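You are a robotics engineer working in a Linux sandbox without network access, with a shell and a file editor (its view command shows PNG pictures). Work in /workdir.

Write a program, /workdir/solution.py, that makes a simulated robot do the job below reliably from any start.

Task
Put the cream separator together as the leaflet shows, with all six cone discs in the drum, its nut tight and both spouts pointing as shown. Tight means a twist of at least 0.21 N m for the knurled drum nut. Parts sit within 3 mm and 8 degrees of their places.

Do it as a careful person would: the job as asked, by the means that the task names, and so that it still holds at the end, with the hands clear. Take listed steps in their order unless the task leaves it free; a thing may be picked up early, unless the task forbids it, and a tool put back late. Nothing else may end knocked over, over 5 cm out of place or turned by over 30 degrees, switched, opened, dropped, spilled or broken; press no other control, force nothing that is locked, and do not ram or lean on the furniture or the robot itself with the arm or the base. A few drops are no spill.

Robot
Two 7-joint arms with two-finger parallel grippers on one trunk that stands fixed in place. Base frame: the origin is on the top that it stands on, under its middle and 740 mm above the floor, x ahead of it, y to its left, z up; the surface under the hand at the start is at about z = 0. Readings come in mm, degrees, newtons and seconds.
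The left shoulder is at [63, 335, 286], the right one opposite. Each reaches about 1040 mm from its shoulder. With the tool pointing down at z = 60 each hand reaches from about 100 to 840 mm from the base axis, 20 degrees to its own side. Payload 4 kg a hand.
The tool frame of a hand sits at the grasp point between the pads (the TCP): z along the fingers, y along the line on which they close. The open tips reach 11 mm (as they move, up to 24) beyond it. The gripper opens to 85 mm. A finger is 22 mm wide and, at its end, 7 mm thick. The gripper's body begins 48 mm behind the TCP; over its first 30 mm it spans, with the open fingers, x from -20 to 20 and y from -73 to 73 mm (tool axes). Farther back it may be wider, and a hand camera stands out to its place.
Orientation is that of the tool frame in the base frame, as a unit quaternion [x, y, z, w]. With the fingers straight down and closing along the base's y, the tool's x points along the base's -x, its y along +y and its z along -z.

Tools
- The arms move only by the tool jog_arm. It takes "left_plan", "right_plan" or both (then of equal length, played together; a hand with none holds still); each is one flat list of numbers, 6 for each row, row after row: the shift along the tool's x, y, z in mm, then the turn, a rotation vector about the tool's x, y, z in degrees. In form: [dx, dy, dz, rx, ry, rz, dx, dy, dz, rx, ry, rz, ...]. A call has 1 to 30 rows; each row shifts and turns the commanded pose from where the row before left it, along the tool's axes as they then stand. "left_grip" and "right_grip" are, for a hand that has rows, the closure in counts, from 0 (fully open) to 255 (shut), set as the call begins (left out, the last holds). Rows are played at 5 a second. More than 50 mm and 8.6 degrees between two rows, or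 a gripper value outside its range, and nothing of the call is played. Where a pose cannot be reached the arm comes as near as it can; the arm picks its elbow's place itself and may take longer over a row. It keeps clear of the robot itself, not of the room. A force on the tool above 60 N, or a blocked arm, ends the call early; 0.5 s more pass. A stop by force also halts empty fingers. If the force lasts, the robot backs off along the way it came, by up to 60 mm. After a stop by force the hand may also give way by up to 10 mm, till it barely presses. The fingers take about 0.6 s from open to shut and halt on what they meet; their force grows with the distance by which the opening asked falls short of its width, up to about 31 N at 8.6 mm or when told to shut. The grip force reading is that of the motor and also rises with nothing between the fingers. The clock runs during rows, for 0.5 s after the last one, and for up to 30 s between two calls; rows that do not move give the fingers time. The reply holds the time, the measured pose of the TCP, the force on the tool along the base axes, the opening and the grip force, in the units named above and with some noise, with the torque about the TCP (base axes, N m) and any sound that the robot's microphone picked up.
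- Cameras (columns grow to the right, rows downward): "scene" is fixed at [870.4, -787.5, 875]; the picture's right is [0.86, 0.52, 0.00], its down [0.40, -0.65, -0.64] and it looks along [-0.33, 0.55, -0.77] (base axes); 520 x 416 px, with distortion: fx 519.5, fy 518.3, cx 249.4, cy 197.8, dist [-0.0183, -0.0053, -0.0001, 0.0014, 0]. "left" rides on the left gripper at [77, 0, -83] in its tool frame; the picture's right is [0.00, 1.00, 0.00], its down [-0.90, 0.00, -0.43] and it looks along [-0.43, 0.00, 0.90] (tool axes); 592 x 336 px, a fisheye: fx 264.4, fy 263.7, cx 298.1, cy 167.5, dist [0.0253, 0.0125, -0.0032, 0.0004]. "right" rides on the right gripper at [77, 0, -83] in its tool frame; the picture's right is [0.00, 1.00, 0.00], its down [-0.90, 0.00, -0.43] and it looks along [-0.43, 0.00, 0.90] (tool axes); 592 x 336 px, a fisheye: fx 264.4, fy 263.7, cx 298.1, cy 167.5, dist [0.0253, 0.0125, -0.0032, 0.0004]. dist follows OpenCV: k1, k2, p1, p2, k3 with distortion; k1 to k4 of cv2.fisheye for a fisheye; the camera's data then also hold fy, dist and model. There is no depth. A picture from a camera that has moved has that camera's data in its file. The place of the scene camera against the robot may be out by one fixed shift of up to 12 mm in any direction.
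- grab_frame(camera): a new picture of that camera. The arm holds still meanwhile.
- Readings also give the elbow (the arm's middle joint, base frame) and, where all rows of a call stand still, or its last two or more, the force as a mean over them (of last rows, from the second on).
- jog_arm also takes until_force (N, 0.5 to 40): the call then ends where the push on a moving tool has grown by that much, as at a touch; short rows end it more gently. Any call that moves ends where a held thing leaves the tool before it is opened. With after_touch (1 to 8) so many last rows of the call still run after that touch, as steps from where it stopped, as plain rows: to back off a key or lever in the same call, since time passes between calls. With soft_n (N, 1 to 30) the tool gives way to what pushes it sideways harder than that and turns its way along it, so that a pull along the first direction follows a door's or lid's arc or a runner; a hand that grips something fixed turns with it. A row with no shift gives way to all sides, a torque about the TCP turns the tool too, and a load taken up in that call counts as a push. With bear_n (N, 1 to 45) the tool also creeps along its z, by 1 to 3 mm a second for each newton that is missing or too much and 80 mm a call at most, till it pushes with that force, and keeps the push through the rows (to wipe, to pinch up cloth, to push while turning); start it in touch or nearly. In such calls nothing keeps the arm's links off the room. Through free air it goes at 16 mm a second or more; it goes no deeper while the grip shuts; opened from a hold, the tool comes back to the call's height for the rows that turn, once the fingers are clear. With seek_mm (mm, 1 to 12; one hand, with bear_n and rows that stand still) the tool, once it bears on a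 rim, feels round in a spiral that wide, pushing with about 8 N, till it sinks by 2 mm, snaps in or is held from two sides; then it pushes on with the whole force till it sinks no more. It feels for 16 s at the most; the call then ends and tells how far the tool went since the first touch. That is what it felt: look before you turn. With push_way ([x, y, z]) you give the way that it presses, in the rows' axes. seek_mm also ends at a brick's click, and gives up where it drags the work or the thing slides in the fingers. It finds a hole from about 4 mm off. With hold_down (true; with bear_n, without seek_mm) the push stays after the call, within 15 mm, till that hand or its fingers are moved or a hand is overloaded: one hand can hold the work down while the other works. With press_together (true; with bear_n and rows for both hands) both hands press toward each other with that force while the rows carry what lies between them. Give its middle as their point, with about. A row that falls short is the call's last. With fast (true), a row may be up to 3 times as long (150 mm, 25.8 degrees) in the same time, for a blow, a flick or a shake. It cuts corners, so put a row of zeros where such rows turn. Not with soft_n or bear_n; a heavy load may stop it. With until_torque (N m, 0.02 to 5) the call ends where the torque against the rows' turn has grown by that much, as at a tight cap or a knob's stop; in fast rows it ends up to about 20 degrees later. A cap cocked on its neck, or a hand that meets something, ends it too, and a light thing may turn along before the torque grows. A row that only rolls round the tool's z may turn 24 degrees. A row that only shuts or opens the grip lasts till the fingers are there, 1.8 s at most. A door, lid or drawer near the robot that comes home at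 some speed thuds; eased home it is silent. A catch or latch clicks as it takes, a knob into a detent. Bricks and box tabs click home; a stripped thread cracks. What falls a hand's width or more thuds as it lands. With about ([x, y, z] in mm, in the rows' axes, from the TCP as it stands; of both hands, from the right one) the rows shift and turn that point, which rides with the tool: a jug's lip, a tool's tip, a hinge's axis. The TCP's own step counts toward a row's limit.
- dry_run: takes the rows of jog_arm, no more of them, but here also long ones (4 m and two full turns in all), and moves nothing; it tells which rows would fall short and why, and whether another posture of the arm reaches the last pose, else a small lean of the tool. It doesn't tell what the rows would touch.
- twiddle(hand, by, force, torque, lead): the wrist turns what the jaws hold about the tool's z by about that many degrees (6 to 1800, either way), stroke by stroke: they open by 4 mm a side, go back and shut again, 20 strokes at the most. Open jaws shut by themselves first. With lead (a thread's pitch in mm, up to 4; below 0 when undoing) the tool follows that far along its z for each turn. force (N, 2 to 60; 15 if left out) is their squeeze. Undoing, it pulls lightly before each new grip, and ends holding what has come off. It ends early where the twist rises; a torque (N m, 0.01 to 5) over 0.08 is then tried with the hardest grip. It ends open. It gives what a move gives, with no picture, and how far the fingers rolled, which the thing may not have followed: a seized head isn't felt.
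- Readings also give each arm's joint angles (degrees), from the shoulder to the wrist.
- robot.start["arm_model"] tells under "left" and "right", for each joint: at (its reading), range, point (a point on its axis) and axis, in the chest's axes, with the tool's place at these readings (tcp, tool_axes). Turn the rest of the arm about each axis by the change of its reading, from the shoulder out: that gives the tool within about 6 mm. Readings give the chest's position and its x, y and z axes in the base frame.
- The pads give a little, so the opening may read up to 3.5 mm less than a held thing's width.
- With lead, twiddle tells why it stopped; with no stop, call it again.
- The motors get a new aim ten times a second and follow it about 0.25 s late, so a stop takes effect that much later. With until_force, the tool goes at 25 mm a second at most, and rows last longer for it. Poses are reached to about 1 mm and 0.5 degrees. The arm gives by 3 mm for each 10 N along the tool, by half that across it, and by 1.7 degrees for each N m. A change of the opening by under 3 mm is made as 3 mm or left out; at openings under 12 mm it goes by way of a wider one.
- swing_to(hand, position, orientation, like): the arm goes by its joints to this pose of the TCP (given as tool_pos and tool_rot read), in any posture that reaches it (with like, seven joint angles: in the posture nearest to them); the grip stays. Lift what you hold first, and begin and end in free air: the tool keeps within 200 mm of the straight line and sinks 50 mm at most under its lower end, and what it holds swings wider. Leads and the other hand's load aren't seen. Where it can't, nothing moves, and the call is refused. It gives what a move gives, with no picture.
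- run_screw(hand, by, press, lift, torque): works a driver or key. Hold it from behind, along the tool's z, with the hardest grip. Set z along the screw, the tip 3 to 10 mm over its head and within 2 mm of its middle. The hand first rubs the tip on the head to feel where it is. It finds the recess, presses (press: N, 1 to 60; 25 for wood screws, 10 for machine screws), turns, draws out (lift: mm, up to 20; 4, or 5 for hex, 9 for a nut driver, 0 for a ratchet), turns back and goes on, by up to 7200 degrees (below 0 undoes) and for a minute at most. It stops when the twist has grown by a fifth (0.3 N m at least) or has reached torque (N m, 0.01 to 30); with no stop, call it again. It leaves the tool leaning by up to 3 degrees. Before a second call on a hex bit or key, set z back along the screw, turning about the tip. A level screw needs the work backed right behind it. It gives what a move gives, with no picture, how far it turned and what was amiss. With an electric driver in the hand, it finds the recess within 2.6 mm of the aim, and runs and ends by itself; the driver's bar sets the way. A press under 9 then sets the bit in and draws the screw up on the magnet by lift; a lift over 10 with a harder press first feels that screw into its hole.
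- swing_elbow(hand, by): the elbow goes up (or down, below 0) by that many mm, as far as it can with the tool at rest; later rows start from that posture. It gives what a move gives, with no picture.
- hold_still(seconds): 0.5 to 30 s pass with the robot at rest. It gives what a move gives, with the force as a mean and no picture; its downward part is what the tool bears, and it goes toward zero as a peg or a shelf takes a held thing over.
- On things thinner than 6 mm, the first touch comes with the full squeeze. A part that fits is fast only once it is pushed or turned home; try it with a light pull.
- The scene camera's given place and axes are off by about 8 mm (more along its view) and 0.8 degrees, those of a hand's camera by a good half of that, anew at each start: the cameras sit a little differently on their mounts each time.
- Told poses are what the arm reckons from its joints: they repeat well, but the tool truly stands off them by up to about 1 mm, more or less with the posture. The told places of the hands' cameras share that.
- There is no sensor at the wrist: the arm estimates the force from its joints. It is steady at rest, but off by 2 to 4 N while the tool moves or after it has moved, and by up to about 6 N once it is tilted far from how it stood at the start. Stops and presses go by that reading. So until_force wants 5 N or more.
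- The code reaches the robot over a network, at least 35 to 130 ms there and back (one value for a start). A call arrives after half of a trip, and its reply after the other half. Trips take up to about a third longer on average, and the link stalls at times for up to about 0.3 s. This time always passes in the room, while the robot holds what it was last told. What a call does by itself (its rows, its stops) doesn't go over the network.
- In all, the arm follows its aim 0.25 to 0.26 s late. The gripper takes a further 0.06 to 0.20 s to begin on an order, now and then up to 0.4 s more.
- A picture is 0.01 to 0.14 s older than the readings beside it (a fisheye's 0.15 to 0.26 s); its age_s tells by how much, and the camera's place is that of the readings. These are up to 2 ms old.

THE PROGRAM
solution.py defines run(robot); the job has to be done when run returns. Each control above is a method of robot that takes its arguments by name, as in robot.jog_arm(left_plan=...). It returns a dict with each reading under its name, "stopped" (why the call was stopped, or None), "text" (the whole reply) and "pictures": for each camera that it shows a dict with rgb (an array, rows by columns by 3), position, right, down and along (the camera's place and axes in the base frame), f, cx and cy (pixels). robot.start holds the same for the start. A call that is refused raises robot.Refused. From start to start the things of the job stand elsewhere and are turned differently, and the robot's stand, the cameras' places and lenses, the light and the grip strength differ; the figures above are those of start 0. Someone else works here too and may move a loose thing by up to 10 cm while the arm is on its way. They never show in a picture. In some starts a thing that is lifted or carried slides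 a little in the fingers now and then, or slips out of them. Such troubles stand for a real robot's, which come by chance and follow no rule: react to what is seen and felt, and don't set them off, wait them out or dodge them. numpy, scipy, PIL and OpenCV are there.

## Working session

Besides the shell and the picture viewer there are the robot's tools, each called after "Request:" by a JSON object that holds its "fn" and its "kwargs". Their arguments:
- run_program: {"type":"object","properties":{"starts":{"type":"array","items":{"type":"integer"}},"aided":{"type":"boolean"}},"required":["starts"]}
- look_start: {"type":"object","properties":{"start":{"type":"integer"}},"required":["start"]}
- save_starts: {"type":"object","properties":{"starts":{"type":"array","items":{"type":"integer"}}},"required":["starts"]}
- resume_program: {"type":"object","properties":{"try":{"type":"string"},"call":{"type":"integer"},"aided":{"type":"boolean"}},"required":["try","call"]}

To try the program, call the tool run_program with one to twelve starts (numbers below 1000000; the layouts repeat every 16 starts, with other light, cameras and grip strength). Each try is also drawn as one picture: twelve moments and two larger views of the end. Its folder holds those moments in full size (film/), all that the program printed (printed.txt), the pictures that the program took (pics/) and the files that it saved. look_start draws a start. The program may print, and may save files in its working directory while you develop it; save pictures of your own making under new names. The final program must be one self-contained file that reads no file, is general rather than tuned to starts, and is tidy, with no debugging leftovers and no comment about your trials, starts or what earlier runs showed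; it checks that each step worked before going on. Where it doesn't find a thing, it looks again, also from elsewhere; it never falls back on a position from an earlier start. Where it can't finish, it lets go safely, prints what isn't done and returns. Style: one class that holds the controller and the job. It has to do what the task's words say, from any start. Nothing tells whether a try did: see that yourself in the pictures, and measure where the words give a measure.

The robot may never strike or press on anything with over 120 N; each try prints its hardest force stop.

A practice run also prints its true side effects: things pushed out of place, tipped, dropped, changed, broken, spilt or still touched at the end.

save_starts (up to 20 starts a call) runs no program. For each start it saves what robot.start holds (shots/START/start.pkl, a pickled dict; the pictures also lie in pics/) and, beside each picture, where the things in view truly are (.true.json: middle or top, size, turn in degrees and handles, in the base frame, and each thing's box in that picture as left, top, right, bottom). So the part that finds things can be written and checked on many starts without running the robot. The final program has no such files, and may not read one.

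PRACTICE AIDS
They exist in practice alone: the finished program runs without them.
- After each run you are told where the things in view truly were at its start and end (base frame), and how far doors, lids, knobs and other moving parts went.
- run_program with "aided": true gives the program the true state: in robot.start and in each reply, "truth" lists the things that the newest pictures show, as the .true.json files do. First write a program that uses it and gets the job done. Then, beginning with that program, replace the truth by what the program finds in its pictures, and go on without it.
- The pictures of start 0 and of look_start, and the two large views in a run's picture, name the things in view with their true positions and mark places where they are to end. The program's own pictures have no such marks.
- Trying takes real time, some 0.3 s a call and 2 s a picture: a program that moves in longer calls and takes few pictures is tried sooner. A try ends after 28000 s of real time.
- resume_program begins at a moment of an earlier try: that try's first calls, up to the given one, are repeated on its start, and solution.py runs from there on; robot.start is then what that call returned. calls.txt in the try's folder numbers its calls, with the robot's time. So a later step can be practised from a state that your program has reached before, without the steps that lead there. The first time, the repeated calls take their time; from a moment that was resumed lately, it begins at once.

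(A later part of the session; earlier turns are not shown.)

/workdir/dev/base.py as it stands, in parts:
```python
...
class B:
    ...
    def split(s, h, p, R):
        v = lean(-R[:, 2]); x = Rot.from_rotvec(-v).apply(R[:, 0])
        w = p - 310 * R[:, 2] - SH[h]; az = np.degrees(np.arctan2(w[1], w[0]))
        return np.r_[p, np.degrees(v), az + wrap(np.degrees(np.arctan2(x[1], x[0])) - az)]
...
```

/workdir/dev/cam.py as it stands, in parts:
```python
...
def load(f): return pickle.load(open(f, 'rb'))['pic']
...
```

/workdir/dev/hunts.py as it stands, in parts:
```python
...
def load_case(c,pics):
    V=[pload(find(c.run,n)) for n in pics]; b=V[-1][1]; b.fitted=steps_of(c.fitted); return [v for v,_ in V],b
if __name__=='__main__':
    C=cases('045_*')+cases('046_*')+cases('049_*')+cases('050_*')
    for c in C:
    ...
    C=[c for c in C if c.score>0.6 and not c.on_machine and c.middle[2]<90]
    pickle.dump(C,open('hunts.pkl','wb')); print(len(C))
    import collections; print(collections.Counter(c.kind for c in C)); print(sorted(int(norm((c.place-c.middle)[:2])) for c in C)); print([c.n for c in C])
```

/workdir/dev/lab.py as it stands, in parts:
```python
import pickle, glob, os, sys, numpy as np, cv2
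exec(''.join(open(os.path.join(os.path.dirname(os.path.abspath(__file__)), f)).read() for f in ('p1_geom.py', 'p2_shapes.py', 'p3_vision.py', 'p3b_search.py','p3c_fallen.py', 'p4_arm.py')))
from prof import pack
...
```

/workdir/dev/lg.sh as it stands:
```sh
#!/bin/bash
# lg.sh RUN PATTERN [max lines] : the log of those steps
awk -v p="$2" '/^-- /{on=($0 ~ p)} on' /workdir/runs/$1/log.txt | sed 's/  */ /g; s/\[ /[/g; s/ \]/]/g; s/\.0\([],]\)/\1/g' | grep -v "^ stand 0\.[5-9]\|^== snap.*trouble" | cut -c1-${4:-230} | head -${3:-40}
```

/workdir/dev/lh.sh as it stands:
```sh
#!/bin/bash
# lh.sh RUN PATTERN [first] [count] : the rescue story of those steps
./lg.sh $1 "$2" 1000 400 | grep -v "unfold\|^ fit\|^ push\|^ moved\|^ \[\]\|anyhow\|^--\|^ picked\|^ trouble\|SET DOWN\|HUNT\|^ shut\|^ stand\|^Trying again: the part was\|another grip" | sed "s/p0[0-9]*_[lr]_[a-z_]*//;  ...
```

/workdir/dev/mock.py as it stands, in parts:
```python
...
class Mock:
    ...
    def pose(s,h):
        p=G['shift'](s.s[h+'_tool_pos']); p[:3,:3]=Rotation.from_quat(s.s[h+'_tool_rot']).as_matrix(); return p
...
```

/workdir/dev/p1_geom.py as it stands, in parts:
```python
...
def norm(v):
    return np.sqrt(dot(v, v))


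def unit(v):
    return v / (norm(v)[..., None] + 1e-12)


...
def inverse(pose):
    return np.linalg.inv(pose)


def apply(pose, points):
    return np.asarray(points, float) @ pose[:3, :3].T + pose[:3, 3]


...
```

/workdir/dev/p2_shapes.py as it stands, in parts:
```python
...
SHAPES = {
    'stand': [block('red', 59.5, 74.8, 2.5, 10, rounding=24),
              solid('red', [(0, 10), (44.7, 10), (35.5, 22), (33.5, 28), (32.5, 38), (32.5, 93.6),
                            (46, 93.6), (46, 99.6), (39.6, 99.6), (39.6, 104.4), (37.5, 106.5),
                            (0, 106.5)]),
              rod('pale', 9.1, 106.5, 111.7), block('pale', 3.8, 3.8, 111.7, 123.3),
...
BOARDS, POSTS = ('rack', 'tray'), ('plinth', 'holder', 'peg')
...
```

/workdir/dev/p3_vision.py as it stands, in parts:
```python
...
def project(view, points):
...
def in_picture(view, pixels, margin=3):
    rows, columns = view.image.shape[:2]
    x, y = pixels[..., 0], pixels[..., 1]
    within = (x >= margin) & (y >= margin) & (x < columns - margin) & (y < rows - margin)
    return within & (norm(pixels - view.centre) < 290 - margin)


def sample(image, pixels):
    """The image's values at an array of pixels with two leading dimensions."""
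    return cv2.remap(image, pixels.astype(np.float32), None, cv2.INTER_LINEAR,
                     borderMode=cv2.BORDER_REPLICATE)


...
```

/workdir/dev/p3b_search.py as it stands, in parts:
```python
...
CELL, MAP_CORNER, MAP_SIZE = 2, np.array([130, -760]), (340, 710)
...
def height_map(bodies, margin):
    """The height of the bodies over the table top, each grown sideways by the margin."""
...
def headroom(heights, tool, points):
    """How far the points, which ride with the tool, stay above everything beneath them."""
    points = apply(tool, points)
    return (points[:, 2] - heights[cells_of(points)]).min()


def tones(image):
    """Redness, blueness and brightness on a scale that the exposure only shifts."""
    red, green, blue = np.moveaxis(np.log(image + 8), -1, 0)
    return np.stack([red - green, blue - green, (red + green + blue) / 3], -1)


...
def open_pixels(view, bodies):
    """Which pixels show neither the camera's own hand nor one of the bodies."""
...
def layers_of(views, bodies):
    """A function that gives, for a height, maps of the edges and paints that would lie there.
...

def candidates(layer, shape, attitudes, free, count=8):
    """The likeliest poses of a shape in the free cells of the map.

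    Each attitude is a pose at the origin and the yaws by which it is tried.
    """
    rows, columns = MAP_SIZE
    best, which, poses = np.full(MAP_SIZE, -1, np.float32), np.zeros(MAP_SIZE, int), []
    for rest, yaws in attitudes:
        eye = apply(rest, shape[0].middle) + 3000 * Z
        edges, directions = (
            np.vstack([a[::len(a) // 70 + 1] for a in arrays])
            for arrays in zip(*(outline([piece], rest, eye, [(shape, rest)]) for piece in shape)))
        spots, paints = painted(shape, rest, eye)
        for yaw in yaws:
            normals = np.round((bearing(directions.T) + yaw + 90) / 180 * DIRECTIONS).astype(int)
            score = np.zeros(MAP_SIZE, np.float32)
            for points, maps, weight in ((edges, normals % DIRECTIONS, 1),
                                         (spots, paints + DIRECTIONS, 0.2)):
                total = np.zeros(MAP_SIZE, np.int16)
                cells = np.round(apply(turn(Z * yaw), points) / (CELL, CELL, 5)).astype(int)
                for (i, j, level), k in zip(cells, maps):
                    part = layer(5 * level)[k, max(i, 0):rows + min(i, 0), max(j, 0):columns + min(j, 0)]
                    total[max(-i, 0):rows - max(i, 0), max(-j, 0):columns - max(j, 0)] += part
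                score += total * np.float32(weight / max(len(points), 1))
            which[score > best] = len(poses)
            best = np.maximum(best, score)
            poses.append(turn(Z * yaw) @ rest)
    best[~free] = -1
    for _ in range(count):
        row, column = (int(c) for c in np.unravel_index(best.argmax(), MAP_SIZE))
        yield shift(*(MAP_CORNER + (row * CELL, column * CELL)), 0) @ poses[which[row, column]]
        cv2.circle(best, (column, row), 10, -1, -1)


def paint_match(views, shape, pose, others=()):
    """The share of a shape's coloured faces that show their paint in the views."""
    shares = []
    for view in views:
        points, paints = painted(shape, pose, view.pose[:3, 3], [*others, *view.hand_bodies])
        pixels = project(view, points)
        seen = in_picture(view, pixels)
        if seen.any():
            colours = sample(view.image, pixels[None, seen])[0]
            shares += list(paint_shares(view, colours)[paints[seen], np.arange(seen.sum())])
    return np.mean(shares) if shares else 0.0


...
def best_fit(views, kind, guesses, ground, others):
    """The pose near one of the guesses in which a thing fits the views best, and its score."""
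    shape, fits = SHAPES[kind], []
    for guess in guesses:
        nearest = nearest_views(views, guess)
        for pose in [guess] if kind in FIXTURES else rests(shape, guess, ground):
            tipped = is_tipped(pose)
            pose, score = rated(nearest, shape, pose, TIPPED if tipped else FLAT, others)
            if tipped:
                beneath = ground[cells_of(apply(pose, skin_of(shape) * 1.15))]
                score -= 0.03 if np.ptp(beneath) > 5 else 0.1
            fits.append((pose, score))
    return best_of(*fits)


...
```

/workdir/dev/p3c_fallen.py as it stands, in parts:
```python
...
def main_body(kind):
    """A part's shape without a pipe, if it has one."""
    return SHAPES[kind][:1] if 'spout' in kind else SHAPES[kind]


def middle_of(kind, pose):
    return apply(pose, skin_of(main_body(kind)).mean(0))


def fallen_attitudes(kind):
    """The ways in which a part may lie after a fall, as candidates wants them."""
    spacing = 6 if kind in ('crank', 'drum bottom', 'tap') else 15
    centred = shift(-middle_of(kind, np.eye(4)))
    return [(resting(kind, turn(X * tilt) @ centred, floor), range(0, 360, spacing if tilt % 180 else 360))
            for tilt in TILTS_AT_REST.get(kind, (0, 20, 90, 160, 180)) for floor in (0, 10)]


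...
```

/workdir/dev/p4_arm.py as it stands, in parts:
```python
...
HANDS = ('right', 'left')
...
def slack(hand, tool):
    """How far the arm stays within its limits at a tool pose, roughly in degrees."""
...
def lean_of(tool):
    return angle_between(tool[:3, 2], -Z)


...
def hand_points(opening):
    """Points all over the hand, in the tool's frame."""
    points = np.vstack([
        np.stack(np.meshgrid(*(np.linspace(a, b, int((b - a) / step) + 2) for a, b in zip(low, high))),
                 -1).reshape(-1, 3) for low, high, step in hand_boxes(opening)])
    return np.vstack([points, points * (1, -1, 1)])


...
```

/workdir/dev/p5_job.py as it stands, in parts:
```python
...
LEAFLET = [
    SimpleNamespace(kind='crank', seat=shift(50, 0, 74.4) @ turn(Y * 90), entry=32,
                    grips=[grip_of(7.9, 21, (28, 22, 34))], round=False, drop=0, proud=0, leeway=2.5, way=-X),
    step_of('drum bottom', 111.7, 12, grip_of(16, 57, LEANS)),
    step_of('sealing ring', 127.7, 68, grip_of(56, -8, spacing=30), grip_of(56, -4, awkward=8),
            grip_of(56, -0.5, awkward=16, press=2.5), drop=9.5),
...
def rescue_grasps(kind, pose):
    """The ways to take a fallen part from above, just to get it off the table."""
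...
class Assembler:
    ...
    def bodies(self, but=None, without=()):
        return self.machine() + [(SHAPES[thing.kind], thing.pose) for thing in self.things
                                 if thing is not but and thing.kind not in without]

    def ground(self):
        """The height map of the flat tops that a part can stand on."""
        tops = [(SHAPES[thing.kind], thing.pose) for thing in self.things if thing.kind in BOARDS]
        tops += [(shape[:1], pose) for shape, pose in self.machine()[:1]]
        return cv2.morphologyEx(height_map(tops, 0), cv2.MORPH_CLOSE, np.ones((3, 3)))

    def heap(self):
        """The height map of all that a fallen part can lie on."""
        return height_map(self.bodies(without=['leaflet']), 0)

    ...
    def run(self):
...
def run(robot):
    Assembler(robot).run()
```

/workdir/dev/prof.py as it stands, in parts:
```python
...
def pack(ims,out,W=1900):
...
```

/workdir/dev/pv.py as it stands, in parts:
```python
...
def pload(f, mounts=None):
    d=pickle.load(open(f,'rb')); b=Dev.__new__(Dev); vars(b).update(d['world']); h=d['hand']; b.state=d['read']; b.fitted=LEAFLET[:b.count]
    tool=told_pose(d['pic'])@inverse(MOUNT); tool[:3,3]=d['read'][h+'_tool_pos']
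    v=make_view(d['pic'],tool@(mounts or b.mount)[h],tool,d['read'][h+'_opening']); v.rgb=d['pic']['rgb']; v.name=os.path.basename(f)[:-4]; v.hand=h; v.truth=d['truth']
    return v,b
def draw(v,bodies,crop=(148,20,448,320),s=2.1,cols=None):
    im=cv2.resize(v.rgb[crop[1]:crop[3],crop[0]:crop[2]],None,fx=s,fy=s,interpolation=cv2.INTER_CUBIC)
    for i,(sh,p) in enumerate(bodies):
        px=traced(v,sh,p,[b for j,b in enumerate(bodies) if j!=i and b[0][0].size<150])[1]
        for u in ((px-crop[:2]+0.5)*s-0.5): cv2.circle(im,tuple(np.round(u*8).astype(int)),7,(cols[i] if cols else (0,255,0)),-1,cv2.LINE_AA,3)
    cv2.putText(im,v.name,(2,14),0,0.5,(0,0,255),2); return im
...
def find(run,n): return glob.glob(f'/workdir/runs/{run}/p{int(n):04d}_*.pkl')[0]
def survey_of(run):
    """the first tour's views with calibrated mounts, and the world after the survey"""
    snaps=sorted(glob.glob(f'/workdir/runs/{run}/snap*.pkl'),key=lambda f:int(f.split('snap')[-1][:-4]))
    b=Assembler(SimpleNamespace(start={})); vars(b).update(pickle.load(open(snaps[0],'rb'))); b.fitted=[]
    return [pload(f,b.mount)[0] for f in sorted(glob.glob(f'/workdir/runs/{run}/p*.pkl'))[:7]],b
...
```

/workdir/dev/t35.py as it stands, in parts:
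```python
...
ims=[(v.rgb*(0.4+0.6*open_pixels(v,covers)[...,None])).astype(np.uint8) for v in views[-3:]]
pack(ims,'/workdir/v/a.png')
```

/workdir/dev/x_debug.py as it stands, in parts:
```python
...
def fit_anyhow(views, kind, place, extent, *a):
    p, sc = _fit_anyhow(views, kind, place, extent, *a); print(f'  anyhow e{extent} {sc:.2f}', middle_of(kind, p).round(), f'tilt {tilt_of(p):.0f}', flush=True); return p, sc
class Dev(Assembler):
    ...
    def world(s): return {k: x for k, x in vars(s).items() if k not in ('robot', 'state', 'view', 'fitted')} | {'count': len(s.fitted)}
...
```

```bash
cd /workdir/dev; export OMP_NUM_THREADS=1 OPENBLAS_NUM_THREADS=1; cat > t36.py <<'E'
exec(open('/workdir/dev/hunts.py').read().split("if __name__=='__main__':\n    C=")[0])
from multiprocessing import Pool
import collections
def map_points(heights):
    xs, ys = (corner + CELL * np.arange(size) for corner, size in zip(MAP_CORNER, MAP_SIZE))
    return np.stack([*np.meshgrid(xs, ys, indexing='ij'), heights], -1)
def plan_view(views, bodies, ground):
    points = map_points(ground)
    total, weights = np.zeros(points.shape, np.float32), np.full(MAP_SIZE, 0.003, np.float32)
    for view in views:
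        pixels = project(view, points)
        weight = unit(view.pose[:3, 3] - points)[..., 2] ** 4 * in_picture(view, pixels) * sample(open_pixels(view, bodies), pixels)
        total += weight[..., None] * (tones(sample(view.image, pixels)) - view.wood)
        weights += weight
    return total / weights[..., None], weights > 0.02
def novelty(now, before):
    d = (now[0] - before[0]) * now[1][..., None]
    d = d - cv2.blur(d, (51, 51))
    d = norm(cv2.blur(d, (3, 3)) * (2, 2, 1)) * now[1]
    d = cv2.erode(d.astype(np.float32), np.ones((3, 3)))
    return np.clip(cv2.dilate(d, cv2.getStructuringElement(cv2.MORPH_ELLIPSE, (15, 15))) / 0.3 - 0.3, 0, 1)
def prep(c):
    views,b=load_case(c,c.pics[:3]); sv,b0=survey_of(c.run); b0.things=[t for t in b0.things]
    def covers(b): return [(SHAPES['stand'][1:], b.stand), *b.bodies(without=BOARDS)[1:]]
    before=plan_view(sv,covers(b0),b0.ground()); now=plan_view(views,covers(b),b.ground())
    return views,b,covers(b),before,now
if __name__=='__main__':
    C=pickle.load(open('hunts.pkl','rb')); seen=collections.Counter(); D=[]
    for c in C:
        seen[c.run,c.kind]+=1
        if seen[c.run,c.kind]<=(1 if 'ring' in c.kind else 2): D.append(c)
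    pickle.dump(D,open('hunts2.pkl','wb')); print(len(D))
    ims=[]
    for c in [c for c in D if c.n>1][:6]:
        views,b,cov,before,now=prep(c); N=novelty(now,before)
        f=lambda t: np.clip(128+t[0][...,::-1]*np.array([120,300,300]),0,255).astype(np.uint8)*t[1][...,None]
        im=np.hstack([f(before),f(now),np.dstack([(N*255).astype(np.uint8)]*3)]).copy()
        for k in range(3): cv2.circle(im,(int((c.middle[1]+760)/2)+710*k,int((c.middle[0]-130)/2)),18,(255,0,0),1)
        cv2.putText(im,c.run+c.kind,(2,14),0,0.6,(255,0,0),2); ims.append(cv2.resize(im,None,fx=0.7,fy=0.7,interpolation=cv2.INTER_AREA))
    cv2.imwrite('/workdir/v/a.png',np.vstack(ims)[...,::-1])
E
time python3 t36.py
```

```text
57
real	0m2.601s
user	0m2.382s
sys	0m0.341s
```

View /workdir/v/a.png

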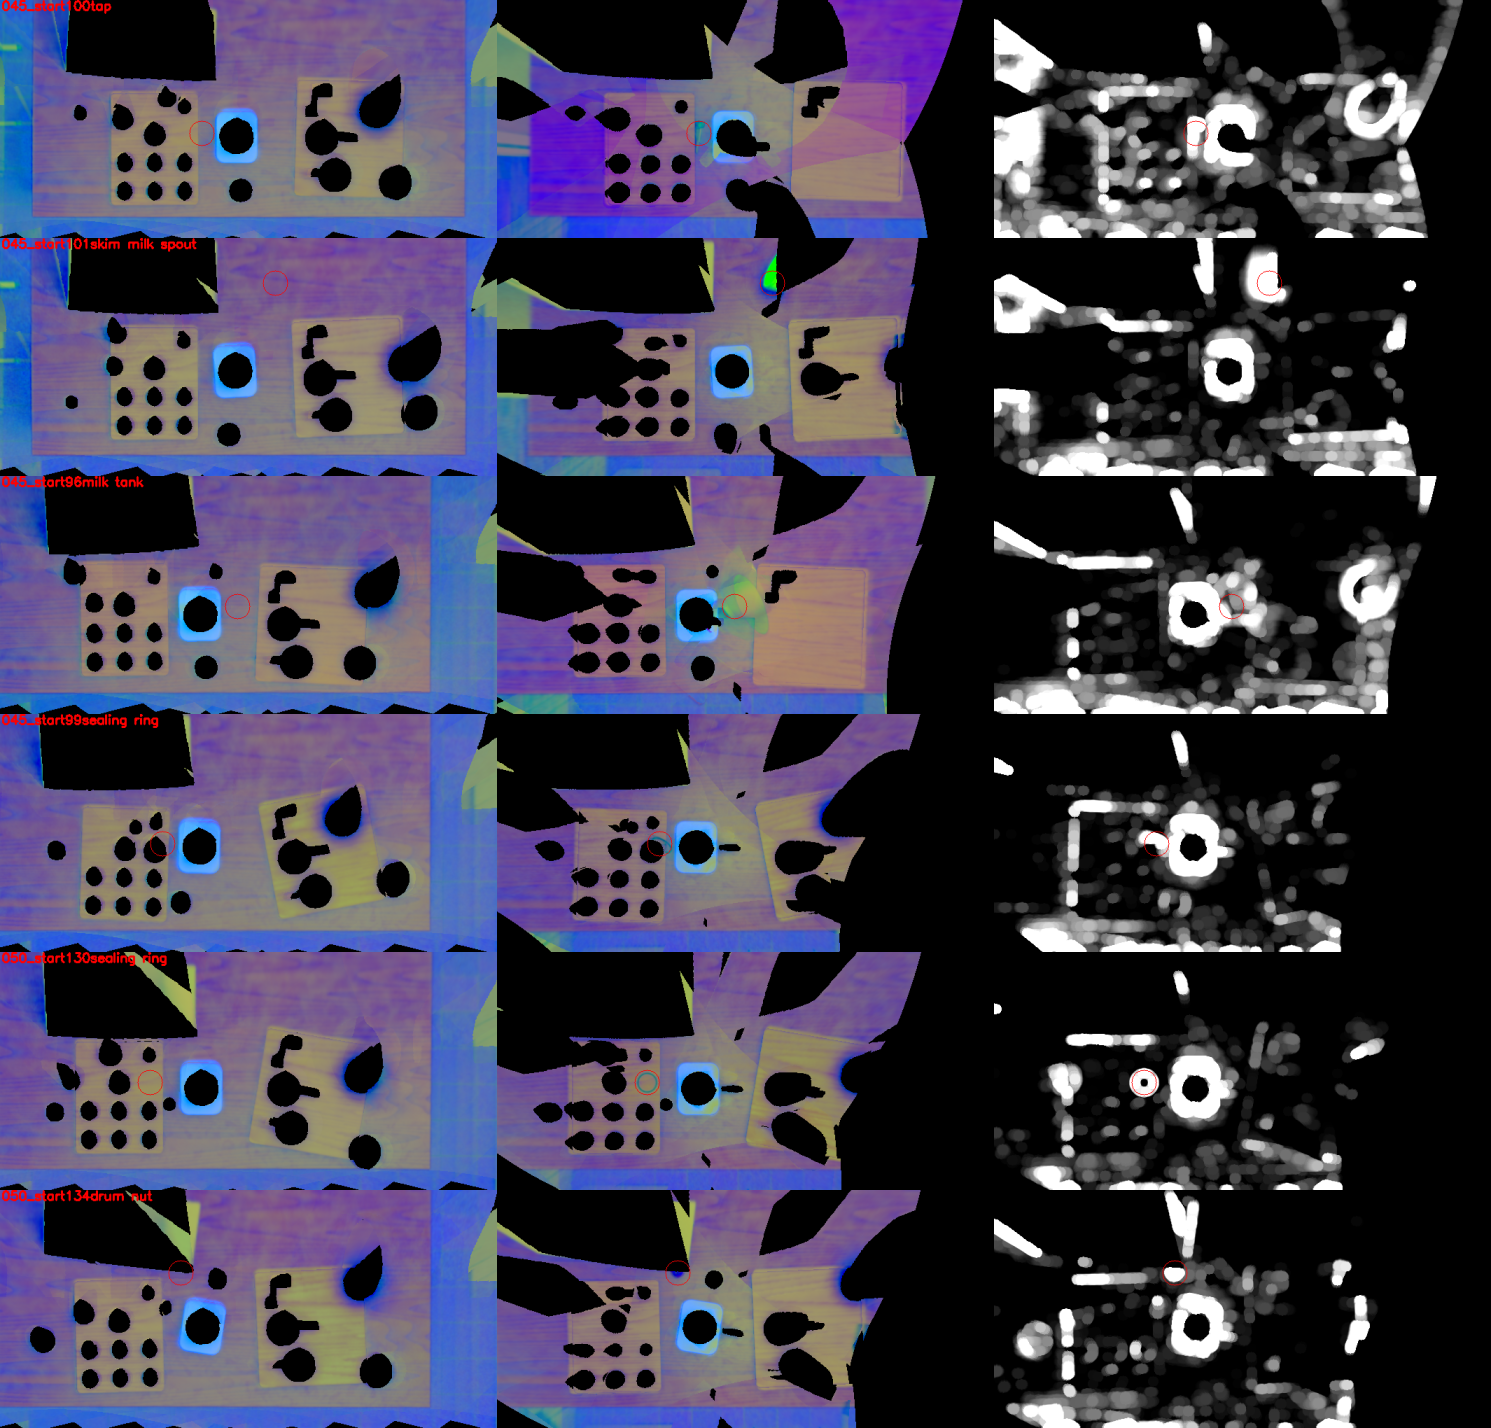

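```bash
cd /workdir/dev; export OMP_NUM_THREADS=1 OPENBLAS_NUM_THREADS=1; cat > t37.py <<'E'
exec(open('/workdir/dev/hunts.py').read().split("if __name__=='__main__':\n    C=")[0])
from multiprocessing import Pool
import inspect
src=open('p3b_search.py').read()
c=src[src.index('def candidates'):src.index('def paint_match')]
c=c.replace('def candidates(layer, shape, attitudes, free, count=8)','def scoremap(layer, shape, attitudes, pw)').replace('DIRECTIONS, 0.2)','DIRECTIONS, pw)')
c=c[:c.index('    best[~free]')]+'    return best\n'
exec(c)
_open=open_pixels
def one(c):
    global open_pixels
    views,b=load_case(c,c.pics[:3]); others=b.bodies(without=BOARDS)
    covers=[(SHAPES['stand'][1:], b.stand), *others[1:]]
    boards=[(SHAPES[t.kind],t.pose) for t in b.things if t.kind in BOARDS]+[(SHAPES['stand'][:1],b.stand)]
    def masked(view,bodies):
        m=_open(view,bodies)
        for sh,p in boards:
            for ring in sh[0].creases:
                cv2.polylines(m,[project(view,apply(p@sh[0].pose,ring)).round().astype(np.int32)],True,0,3)
        return m
    out={}
    for name,op in (('plain',_open),('edges',masked)):
        open_pixels=op; L=layers_of(views,covers)
        for pw in (0.2,0.4): out[name,pw]=scoremap(L,main_body(c.kind),fallen_attitudes(c.kind),pw).astype(np.float16)
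    open_pixels=_open
    return out
if __name__=='__main__':
    D=pickle.load(open('hunts2.pkl','rb'))
    with Pool(2) as P: R=P.map(one,D,1)
    pickle.dump(R,open('/tmp/maps.pkl','wb'))
E
time python3 t37.py; cat > t38.py <<'E'
exec(open('/workdir/dev/hunts.py').read().split("if __name__=='__main__':\n    C=")[0])
D=pickle.load(open('hunts2.pkl','rb')); R=pickle.load(open('/tmp/maps.pkl','rb'))
xs, ys = (corner + CELL * np.arange(size) for corner, size in zip(MAP_CORNER, MAP_SIZE)); P=np.stack(np.meshgrid(xs,ys,indexing='ij'),-1)
def rank(c,m,toll):
    m=m.astype(np.float32)-toll*np.minimum(norm(P-c.place[:2]),300); m[:50]=m[-20:]=-99
    for k in range(30):
        r,q=np.unravel_index(m.argmax(),m.shape)
        if norm(P[r,q]-c.middle[:2])<22: return k
        cv2.circle(m,(int(q),int(r)),10,-99,-1)
    return 30
for key in R[0]:
    for toll in (0,0.03,0.06,0.1):
        r=np.array([rank(c,x[key],toll) for c,x in zip(D,R)]); print(key,toll,(r==0).sum(),(r<3).sum(),(r<6).sum(),(r<12).sum(),[(c.run[4:].replace('start',''),c.kind[:9],k) for c,k in zip(D,r.tolist()) if k>=3])
E
python3 t38.py | cut -c1-330
```

```text
('plain', 0.2) 0 52 53 56 56 [('101', 'skim milk', 29), ('96', 'milk tank', 3), ('134', 'drum nut', 5), ('136', 'skim milk', 4)]
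('plain', 0.2) 0.03 52 53 55 56 [('101', 'skim milk', 30), ('134', 'drum nut', 4), ('135', 'float cha', 4), ('136', 'skim milk', 9)]
('plain', 0.2) 0.06 52 53 54 55 [('101', 'skim milk', 30), ('134', 'drum nut', 7), ('135', 'float cha', 5), ('136', 'skim milk', 30)]
('plain', 0.2) 0.1 51 53 53 54 [('101', 'skim milk', 30), ('134', 'drum nut', 10), ('135', 'float cha', 16), ('136', 'skim milk', 30)]
('plain', 0.4) 0 48 51 55 55 [('101', 'skim milk', 3), ('96', 'float', 13), ('96', 'milk tank', 5), ('121', 'milk tank', 5), ('134', 'drum nut', 15), ('136', 'skim milk', 3)]
('plain', 0.4) 0.03 50 52 55 57 [('101', 'skim milk', 8), ('96', 'milk tank', 5), ('121', 'milk tank', 4), ('134', 'drum nut', 9), ('136', 'skim milk', 4)]
('plain', 0.4) 0.06 51 52 54 56 [('101', 'skim milk', 30), ('96', 'milk tank', 5), ('121', 'milk tank', 4), ('134', 'drum nut', 9), ('136', 'skim milk', 6)]
('plain', 0.4) 0.1 51 52 54 55 [('101', 'skim milk', 30), ('121', 'milk tank', 4), ('134', 'drum nut', 12), ('135', 'float cha', 4), ('136', 'skim milk', 10)]
('edges', 0.2) 0 52 55 56 56 [('101', 'skim milk', 13), ('136', 'skim milk', 3)]
('edges', 0.2) 0.03 52 55 56 56 [('101', 'skim milk', 30), ('136', 'skim milk', 3)]
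('edges', 0.2) 0.06 53 55 55 56 [('101', 'skim milk', 30), ('136', 'skim milk', 9)]
('edges', 0.2) 0.1 54 54 55 55 [('101', 'skim milk', 30), ('134', 'drum nut', 3), ('136', 'skim milk', 30)]
('edges', 0.4) 0 51 51 54 57 [('101', 'skim milk', 3), ('96', 'float', 11), ('96', 'milk tank', 8), ('121', 'milk tank', 4), ('134', 'drum nut', 6), ('136', 'skim milk', 3)]
('edges', 0.4) 0.03 52 52 55 57 [('101', 'skim milk', 7), ('96', 'milk tank', 7), ('121', 'milk tank', 4), ('134', 'drum nut', 3), ('136', 'skim milk', 3)]
('edges', 0.4) 0.06 52 52 56 56 [('101', 'skim milk', 13), ('96', 'milk tank', 4), ('121', 'milk tank', 4), ('134', 'drum nut', 3), ('136', 'skim milk', 3)]
('edges', 0.4) 0.1 52 53 55 56 [('101', 'skim milk', 30), ('121', 'milk tank', 4), ('134', 'drum nut', 7), ('136', 'skim milk', 5)]
real	2m51.789s
user	5m26.700s
sys	0m9.179s
```

```bash
cd /workdir/dev; ./lg.sh 050_start128 "ring" 44 190; echo; ./lg.sh 050_start127 "ring" 30 190
```

```text
-- 2 sealing ring
 plan right merit 52.9 wide 74 grip 56/-8 lean 0 [499.1 -404.2 33.5] z[-0. 0.] yaw -14.6
 fit sealing ring 0.51 [498.4 -407.2 21.6] z[0. -0.] yaw 0.4
 moved 3.1 loc p0180_r_sealing_ring ['T[495, -408, 23] y90.0 t21 z[7, 39]']
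 push short -0.0 off [1.1 0. -0.] F [-0.8, 0.2, 0.7] n 182
 ring 56.7 68.0 p0200_r_sealing_ring ['T[495, -408, 24] y89.0 t23 z[7, 41]']
Trying again: the sealing ring slid in the fingers.
 trouble r pos [496.7, -407.1, 68.7] open 68.0 0.0 q [-3, 36, 9, 106, -8, 38, 3] elb -2 n 203
 ['T[495, -408, 24] y89.0 t23 z[7, 41]']
-- 2 sealing ring
 plan right merit 52.9 wide 74 grip 56/-8 lean 0 [498.4 -407.2 33.4] z[-0. 0.] yaw 15.4
 fit sealing ring 0.45 [496.8 -404.5 9.7] z[0. -0.] yaw 0.4
 loc p0205_r_sealing_ring ['T[495, -408, 24] y89.0 t23 z[7, 41]']
Trying again: the sealing ring is no longer where it was.
 trouble r pos [499.3, -407.6, 67] open 73.9 0.1 q [-10, 36, 0, 104, 0, 39, 26] elb -2 n 205
 ['T[495, -408, 24] y89.0 t23 z[7, 41]']
-- 2 sealing ring
 HUNT [498. -407. 22.]
 anyhow e18 0.49 [659. -404. 22.] tilt 5
 anyhow e18 0.48 [715. -715. 23.] tilt 46
 anyhow e18 0.38 [387. -487. 38.] tilt 84
 anyhow e18 0.50 [768. -737. 28.] tilt 90
 anyhow e18 0.42 [580. -489. 23.] tilt 4
 anyhow e18 0.55 [582. -140. 97.] tilt 41
 anyhow e10 0.34 [572. -129. 37.] tilt 87
 examined 0.16 p0217_r_sealing_ring
 anyhow e10 0.12 [753. -727. 24.] tilt 83
 examined 0.12 p0224_r_sealing_ring
 anyhow e10 0.41 [660. -402. 17.] tilt 11
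 examined 0.41 p0231_r_sealing_ring
 anyhow e36 0.75 [526. -189. 127.] tilt 0
 examined 0.64 p0237_r_sealing_ring
 found [525.9 -189.1 125.3] z[-0. -0.3] yaw -0.5 tilt 0 ['T[495, -408, 24] y89.0 t23 z[7, 41]']
 NO PLAN
 DRAG 0
 dragged r pos [525.7, -188.7, 259.9] open 85.3 0.1 q [-8, 32, -42, 79, 21, 76, 102] elb -20 n 237
Trying again: no hand can take the sealing ring as it lies.
 trouble r pos [525.7, -188.7, 259.9] open 85.3 0.1 q [-8, 32, -42, 79, 21, 76, 102] elb -20 n 237
 ['T[495, -408, 24] y89.0 t23 z[7, 41]']
-- 2 sealing ring
 HUNT [526. -189. 125.]
 anyhow e36 0.71 [526. -189. 128.] tilt 0
 examined 0.60 p0244_r_sealing_ring
 anyhow e18 0.41 [552. -132. 37.] tilt 85

-- 2 sealing ring
 plan right merit 51.9 wide 74 grip 56/-8 lean 0 [507.5 -299.5 33.9] z[-0. 0.] yaw 47.7
 fit sealing ring 0.86 [509.2 -300.5 22.1] z[0. -0.] yaw 2.7
 moved 2.0 loc p0206_r_sealing_ring ['T[509, -300, 24] y93.0 t0 z[22, 26]']
 push short -0.0 off [-0.7 -0.2 -0.] F [2.8, -0.4, -1.8] n 208
 ring 56.0 56.0 p0219_r_sealing_ring ['T[509, -300, 40] y93.0 t0 z[38, 42]']
 picked r pos [509.4, -300.8, 81.7] open 56.0 0.4 q [-11, 37, -23, 103, 21, 42, 25] elb -11 n 220
 DROP carry sealing ring [516. -229. 117.]
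Trying again: the part was dropped on purpose.
 trouble r pos [515.6, -228.8, 128.7] open 69.6 0.0 q [-2, 34, -22, 97, 16, 51, 14] elb -9 n 222
 ['T[523, -228, 38] y77.0 t71 z[-1, 77]']
-- 2 sealing ring
 HUNT [516. -229. 117.]
 anyhow e18 0.29 [497. -58. 39.] tilt 84
 anyhow e18 0.43 [600. -72. 118.] tilt 38
 anyhow e18 0.38 [587. -296. 19.] tilt 13
 anyhow e18 0.35 [522. -448. 29.] tilt 55
 anyhow e18 0.27 [487. -125. 38.] tilt 80
 anyhow e18 0.39 [400. -375. 41.] tilt 76
 anyhow e10 0.35 [599. -65. 36.] tilt 78
 examined 0.21 p0236_r_sealing_ring
 anyhow e10 0.44 [387. -369. 37.] tilt 82
 examined 0.44 p0243_r_sealing_ring
 anyhow e10 0.35 [590. -298. 18.] tilt 9
 examined 0.35 p0249_r_sealing_ring
 anyhow e36 0.45 [531. -88. 131.] tilt 10
 examined 0.26 p0256_r_sealing_ring
 anyhow e18 0.55 [283. -666. 27.] tilt 79
 anyhow e18 0.45 [290. -738. 20.] tilt 43
 anyhow e18 0.54 [298. -663. 27.] tilt 79
```

```bash
cd /workdir/dev; ./lg.sh 050_start129 "tap" 22 190; echo; ./lh.sh 050_start137 "tap" 1 44; echo; ./lh.sh 050_start131 "." 1 12;  ./lh.sh 050_start136 "." 1 12
```

```text
-- 5 tap
 plan left merit 42.2 wide 40 grip 21.6/77 lean 16 [441.5 -226.2 113.4] z[7.8 -13.8] yaw -60.6
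 fit tap 0.85 [443.9 -229.6 9.9] z[0. -0.] yaw -0.6
 moved 1.4 loc p0143_l_tap []
 push short 0.3 off [0.1 0. 0.3] F [-2.9, 0.6, 2.2] n 145
 shut 22.0
 picked l pos [442.3, -227.1, 144.9] open 22.0 22.0 q [41, 49, -27, 67, 25, 51, -10] elb -13 n 147
 DROP carry tap [533. -75. 340.]
Trying again: the part was dropped on purpose.
 trouble l pos [532.2, -73.4, 443.6] open 35.7 0.0 q [32, 37, -25, 32, 17, 96, -4] elb -4 n 149
 []
-- 5 tap
 HUNT [533. -75. 340.]
 anyhow e36 0.74 [547. -27. 262.] tilt 98
 examined 0.74 p0157_l_tap
 found [573.7 -76.6 269.5] z[-27. 49.9] yaw 31.0 tilt 98 []
 NO PLAN
 DRAG 0
 dragged l pos [563.1, 10.6, 427.7] open 85.3 0.0 q [21, 38, -10, 32, -7, 101, -115] elb -1 n 157
Trying again: no hand can take the tap as it lies.
 trouble l pos [563.1, 10.6, 427.7] open 85.3 0.0 q [21, 38, -10, 32, -7, 101, -115] elb -1 n 157
 []

 plan right 50 grip 21/77 lean 0 [428 -327 111] z[-0. 0.] y-4
 DROP carry tap [492. -226. 340.]
 examined 0.81 
 found [509 -137 255] z[-9 -55] y-6 tilt 79 []
 plan right -113 grip 21/84 lean 90 [502 -210 290] z[-15 -7] y80
 held 0.51 d [0 -0 2] [0. -1 -0] open 21  [] [508 -136. 286]
 NO MEETING
 place [375. -150. 3] z[6 38] y-167 tilt 43 tool [381 -110 76] z[7 39] y-100
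 examined 0.62 
 found [385 -180 1.] z[28. 49] y-25 tilt 83 []
 plan right -102 grip 21/84 lean 80 [421 -104. 32] z[13. -10] y57
 held 0.56 d [-0 0 -1] [-0 -1 -0] open 22  [] [384 -180. 35]
 NO MEETING
 place [700. -625. 2] z[30 14] y-26 tilt 36 tool [730 -610 85] z[36 17] y24
 ![292] stopped in row 6 (right hand): touch
 ![293] heard: thud
 ![294] heard: thud, thud
 examined 0.04 
 examined 0.13 
 examined 0.21 
 examined 0.32 
 examined 0.26 
 examined 0.22 
 examined 0.22 
 examined 0.22 
Giving up: the tap is nowhere to be seen.
Not fitted: tap.

 plan left 46 grip 7/21 lean 90 [449 39 42] z[-26 -4] y10
 held 0.68 d [0 0 -0] [-0 0 -0] open 8  ['T[476, -25, 48] y89 t0 z[10, 86]'] [475 -58 75]
 check 0.70 [-0 -0 0] z[2 -0] y0 misfit 1  ['T[475, -72, 47] y88 t2 z[8, 87]']
== snap 67 t=153 cpu=50 crank
 plan right 52 grip 16/57 lean 0 [667 -245 81] z[-0. 0.] y15
 held 0.54 d [0 -0 -0.] [0 0 -0.] open 15  ['T[473, -156, 180] y-23 t1 z[138, 223]'] [472 -154 139.]
 DROP lower drum bottom [471. -157. 128.]
 ['T[458, -161, 157] y-3 t22 z[105, 210]']
 examined 0.70 
 found [472 -155 119] z[-20 -7] y-2 tilt 22 ['T[458, -161, 157] y-3 t22 z[105, 210]']
 plan right 52 grip 16/57 lean 0 [443 -166 194] z[20 7] y45
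 held 0.57 d [0 -0 -0] [0 0 -0.] open 15  ['T[473, -156, 180] y-22 t1 z[138, 222]'] [473 -155. 139]
 plan left -56 grip 8/54 lean 0 [657 142 88] z[-0. 0.] y-19
 plan right 52 grip 79/62 lean 0 [375. -150. 75] z[0. -0.] y25
 place [375. -150. 0.] z[0. 0.] y-80 tilt 0 tool [378 -110 78] z[0 0.] y-4
 ![38] stopped in row 6 (left hand): touch
 ['T[382, -171, 34] y51 t0 z[0, 68]']
 plan right 52 grip 79/62 lean 0 [375. -150. 75] z[0. -0.] y25
 held 0.55 d [-0 -0 0] [-0 -0 -0] open 78  ['T[553, -201, 244] y84 t0 z[209, 278]'] [534 -185 209]
 DROP lower skim milk spout [534. -186. 173.]
 ['T[340, 8, 38] y-13 t100 z[-48, 124]']
 examined -0.00 
 examined 0.92 
 found [367 28 54] z[-17 -53] y157 tilt 101 ['T[339, 5, 37] y-13 t101 z[-49, 123]']
```

```bash
cd /workdir/dev; export OMP_NUM_THREADS=1 OPENBLAS_NUM_THREADS=1; cat > t39.py <<'E'
exec(open('/workdir/dev/hunts.py').read().split("if __name__=='__main__':\n    C=")[0])
V=[pload(find('050_start129',n)) for n in (153,155,157)]; b=V[-1][1]; views=[v for v,_ in V]; b.fitted=LEAFLET[11:16]; b.tried=[]
st=LEAFLET[16]; seat=b.stand@st.seat
pose,sc=fit_anyhow(views,'tap',middle_of('tap',seat),36,[np.full(MAP_SIZE,245.3),b.heap()],b.bodies(without=BOARDS))
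print(inverse(b.stand)@pose, b.stand[:3,3]); pickle.dump((b.world(),pose),open('/tmp/tapcase.pkl','wb'))
th=SimpleNamespace(kind='tap',pose=pose,fallen=True)
around=b.bodies(); maps=[height_map(around,m) for m in (2,6,12)]
for grip,grasp,way,awk in rescue_grasps('tap',pose):
    tool=pose@grasp
    pts=np.vstack([hand_points(grip.width+9),hand_points(grip.width)])
    r=headroom(maps[0],tool,pts)
    if r>-6: print(grip.width,grip.tips,round(lean_of(tool)),[round(slack(h,tool)) for h in HANDS],round(r,1),end=' | ')
pack([draw(v,[(SHAPES['tap'],pose)]) for v in views],'/workdir/v/a.png')
E
ls ../runs/050_start129/p015*; python3 t39.py
```

```text
../runs/050_start129/p0153_l_tap.pkl
../runs/050_start129/p0155_l_tap.pkl
../runs/050_start129/p0157_l_tap.pkl
  anyhow e36 0.74 [547. -27. 262.] tilt 98
[[  0.52   0.05   0.85 -50.82]
 [ -0.8   -0.34   0.5  -12.55]
 [  0.32  -0.94  -0.13 269.52]
 [  0.     0.     0.     1.  ]] [562.97 -25.4    0.01]
9.4 52 23 [32, -23] -4.8 | 9.4 52 13 [33, -2] -3.9 | 9.4 52 13 [33, -5] -4.8 | 9.4 52 13 [33, -11] -4.9 | 9.4 52 4 [33, 21] -3.0 | 9.4 52 4 [33, 19] -3.0 | 9.4 52 4 [34, 17] -3.0 | 9.4 52 8 [32, 39] -3.5 | 9.4 52 8 [32, 38] -3.4 | 9.4 52 8 [32, 37] -3.3 | 9.4 52 18 [29, 47] -5.5 | 9.4 52 18 [29, 47] -4.2 | 9.4 52 18 [29, 9] -4.2 | 9.4 52 18 [29, 10] -5.5 | 9.4 52 8 [32, 4] -3.3 | 9.4 52 8 [32, 4] -3.4 | 9.4 52 8 [32, 5] -3.5 | 9.4 52 4 [34, 2] -3.0 | 9.4 52 4 [33, 2] -3.0 | 9.4 52 4 [33, 2] -3.0 | 9.4 52 13 [33, -11] -4.9 | 9.4 52 13 [33, -5] -4.8 | 9.4 52 13 [33, -2] -3.9 | 9.4 52 23 [32, -23] -4.8 | 9.4 36 13 [32, -11] -3.6 | 9.4 36 17 [6, -23] -2.5 | 9.4 36 17 [6, -25] -2.7 | 9.4 36 17 [6, -27] -3.1 | 9.4 36 4 [33, 14] -0.3 | 9.4 36 4 [34, 15] -4.3 | 9.4 36 4 [33, 12] -0.2 | 9.4 36 4 [34, 13] -4.1 | 9.4 36 12 [5, -2] -3.6 | 9.4 36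 12 [5, -4] -3.6 | 9.4 36 12 [5, -9] -3.6 | 9.4 36 8 [32, 36] -2.7 | 9.4 36 8 [32, 36] -2.0 | 9.4 36 8 [32, 34] -1.2 | 9.4 36 8 [33, 35] -5.1 | 9.4 36 14 [4, 21] -5.4 | 9.4 36 14 [4, 19] -5.3 | 9.4 36 14 [4, 17] -4.6 | 9.4 36 18 [30, 48] -5.3 | 9.4 36 18 [30, 48] -3.8 | 9.4 36 18 [30, 49] -2.1 | 9.4 36 18 [31, 49] -5.9 | 9.4 36 21 [2, 38] -5.5 | 9.4 36 28 [27, 33] -5.1 | 9.4 36 28 [27, 33] -2.8 | 9.4 36 28 [27, 17] -2.8 | 9.4 36 28 [27, 18] -5.1 | 9.4 36 18 [30, 8] -2.1 | 9.4 36 18 [31, 8] -5.9 | 9.4 36 18 [30, 8] -3.8 | 9.4 36 18 [30, 9] -5.3 | 9.4 36 21 [2, 18] -5.5 | 9.4 36 8 [32, 4] -1.2 | 9.4 36 8 [33, 4] -5.1 | 9.4 36 8 [32, 4] -2.0 | 9.4 36 8 [32, 4] -2.7 | 9.4 36 14 [4, 11] -4.6 | 9.4 36 14 [4, 12] -5.3 | 9.4 36 14 [4, 12] -5.4 | 9.4 36 4 [33, 2] -0.2 | 9.4 36 4 [34, 2] -4.1 | 9.4 36 4 [33, 2] -0.3 | 9.4 36 4 [34, 2] -4.3 | 9.4 36 12 [5, -9] -3.6 | 9.4 36 12 [5, -4] -3.6 | 9.4 36 12 [5, -2] -3.6 | 9.4 36 13 [32, -11] -3.6 | 9.4 36 17 [6, -27] -3.1 | 9.4 36 17 [6, -25] -2.7 | 9.4 36 17 [6, -23] -2.5 | 21.6 84 17 [9, -16] -4.2 | 21.6 84 17 [9, -16] -4.2 | 21.6 84 25 [11, -23] -4.0 | 21.6 84 34 [13, -39] -2.1 | 21.6 84 34 [13, -38] -5.0 | 
```

View /workdir/v/a.png

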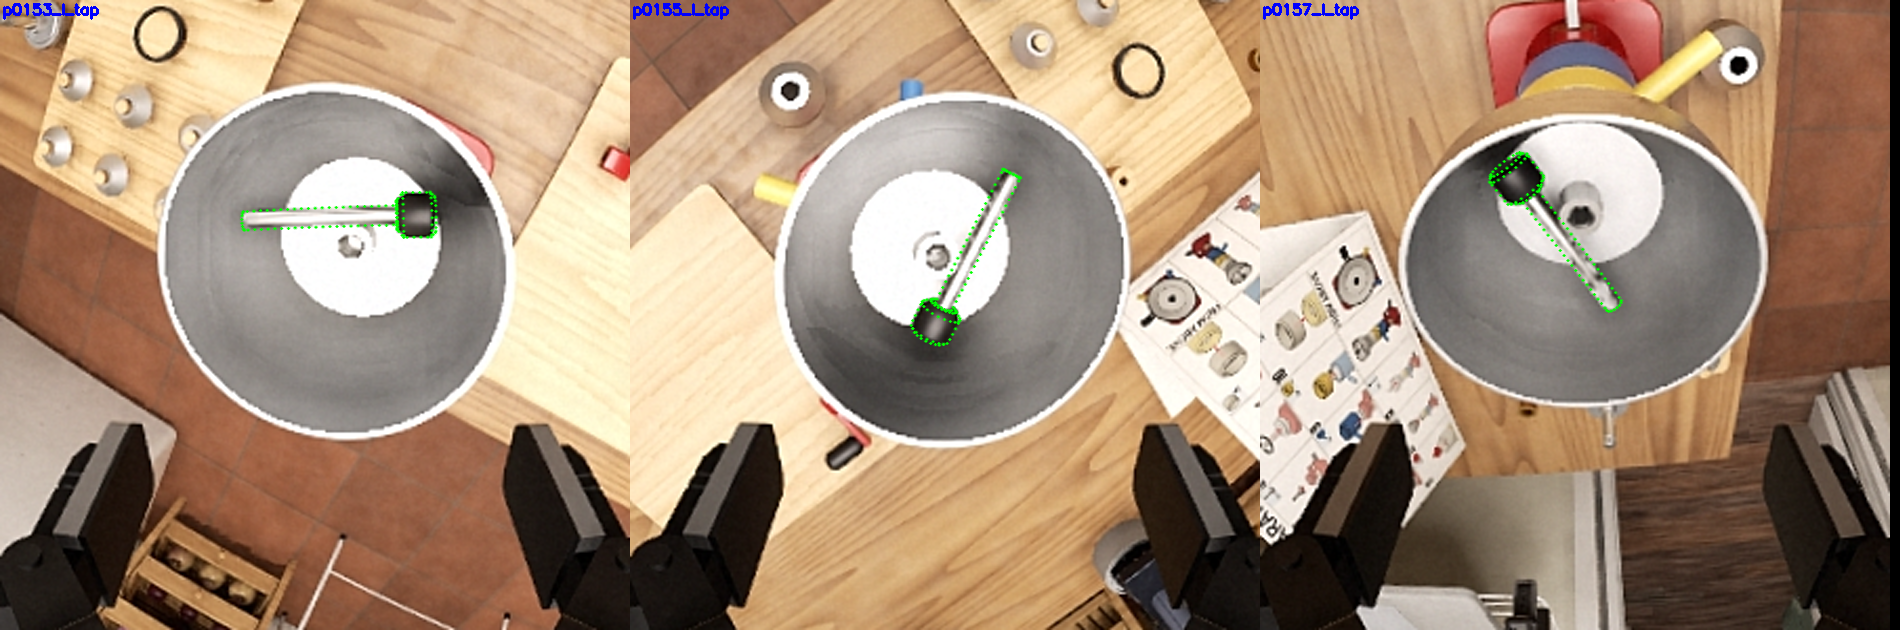

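```bash
cd /workdir/dev; ./lh.sh 050_start131 "." 13 200 | tail -22; echo;  ./lh.sh 050_start136 "." 13 200 | head -24
```

```text
 examined 0.33 
 examined 0.22 
 examined 0.16 
 examined 0.10 
 examined 0.47 
 found [580 343 26] z[-52 -21] y-87 tilt 101 ['T[683, -324, 29] y88 t0 z[21, 37]']
 NO PLAN
 DRAG 17
 ![237] stopped in row 5 (left hand): touch
 dragged l pos [516, 320, 100] open 0 25 q [16, 28, 14, 116, -2, 21, -1] elb -3 n 239
Trying again: no hand can take the cone disc as it lies.
 ['T[683, -324, 29] y88 t0 z[21, 37]']
 examined 0.24 
 examined 0.21 
 examined 0.29 
 examined 0.34 
 examined 0.34 
 examined 0.13 
 examined 0.21 
 examined 0.32 
Giving up: the cone disc is nowhere to be seen.
Not fitted: cone disc, cone disc, cone disc, drum hood, drum nut.

 plan right -78 grip 67/33 lean 90 [385 -15 62] z[3 10] y-17
 held 0.55 d [-0 -0 -0] [0 -0 -0] open 68  ['T[339, 6, 69] y-12 t101 z[-17, 155]'] [366 29 86]
 meeting left -76 grip 8 lean 0 tilts 75 42
 held 0.48 d [-0 0. -0] [-0. -1. -0] open 68  ['T[456, 6, 437] y131 t42 z[372, 502]'] [450 -15 402.]
 offered r pos [405, -5, 412] open 68 42 q [-64, 23, -101, 133, 46, -20, 114] elb -33 n 89
 taker l pos [409, 31, 532] open 26 0 q [-61, -23, -55, 84, -50, 78, -46] elb -35 n 89
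 offered 0.55 d [0 -0 0] [-0 0 0]  ['T[456, 6, 437] y131 t42 z[372, 502]'] [433 2 431]
 ![95] heard: thud | stopped in row 15 (left hand): the held thing left the tool; the commanded pose is now the measured one
Trying again: the skim milk spout does not show between the fingers.
 ['T[456, 76, 54] y-159 t16 z[-1, 109]']
 examined 0.86 
 found [440 55 21] z[15 -3] y70 tilt 16 ['T[456, 76, 54] y-159 t16 z[-1, 109]']
 plan right 52 grip 79/62 lean 0 [460 50 94] z[-15 3] y55
 ![125] stopped in row 4 (right hand): the held thing left the tool; the commanded pose is now the measured one
Trying again: the skim milk spout left the fingers.
 ['T[464, 70, 51] y-178 t16 z[2, 101]']
 examined 0.85 
 found [442 50 21] z[15 -2] y52 tilt 16 ['T[464, 69, 52] y-178 t16 z[1, 103]']
 plan right 52 grip 79/62 lean 0 [462 47 94] z[-15 2] y81
 held 0.62 d [-0 -0 0] [-0 -0 0] open 78  ['T[552, -200, 243] y83 t0 z[209, 278]'] [533 -184 208]
 check 0.86 [0 0 -0.] z[0 0] y-0 misfit 1  ['T[554, -201, 134] y83 t0 z[100, 168]']
== snap 159 t=480 cpu=214 skim milk spout
 plan right 53 grip 8/29 lean 0 [509 102 63] z[0. -0.] y42
 plan right 52 grip 8/29 lean 0 [502 90 63] z[-0. -0.] y69
```

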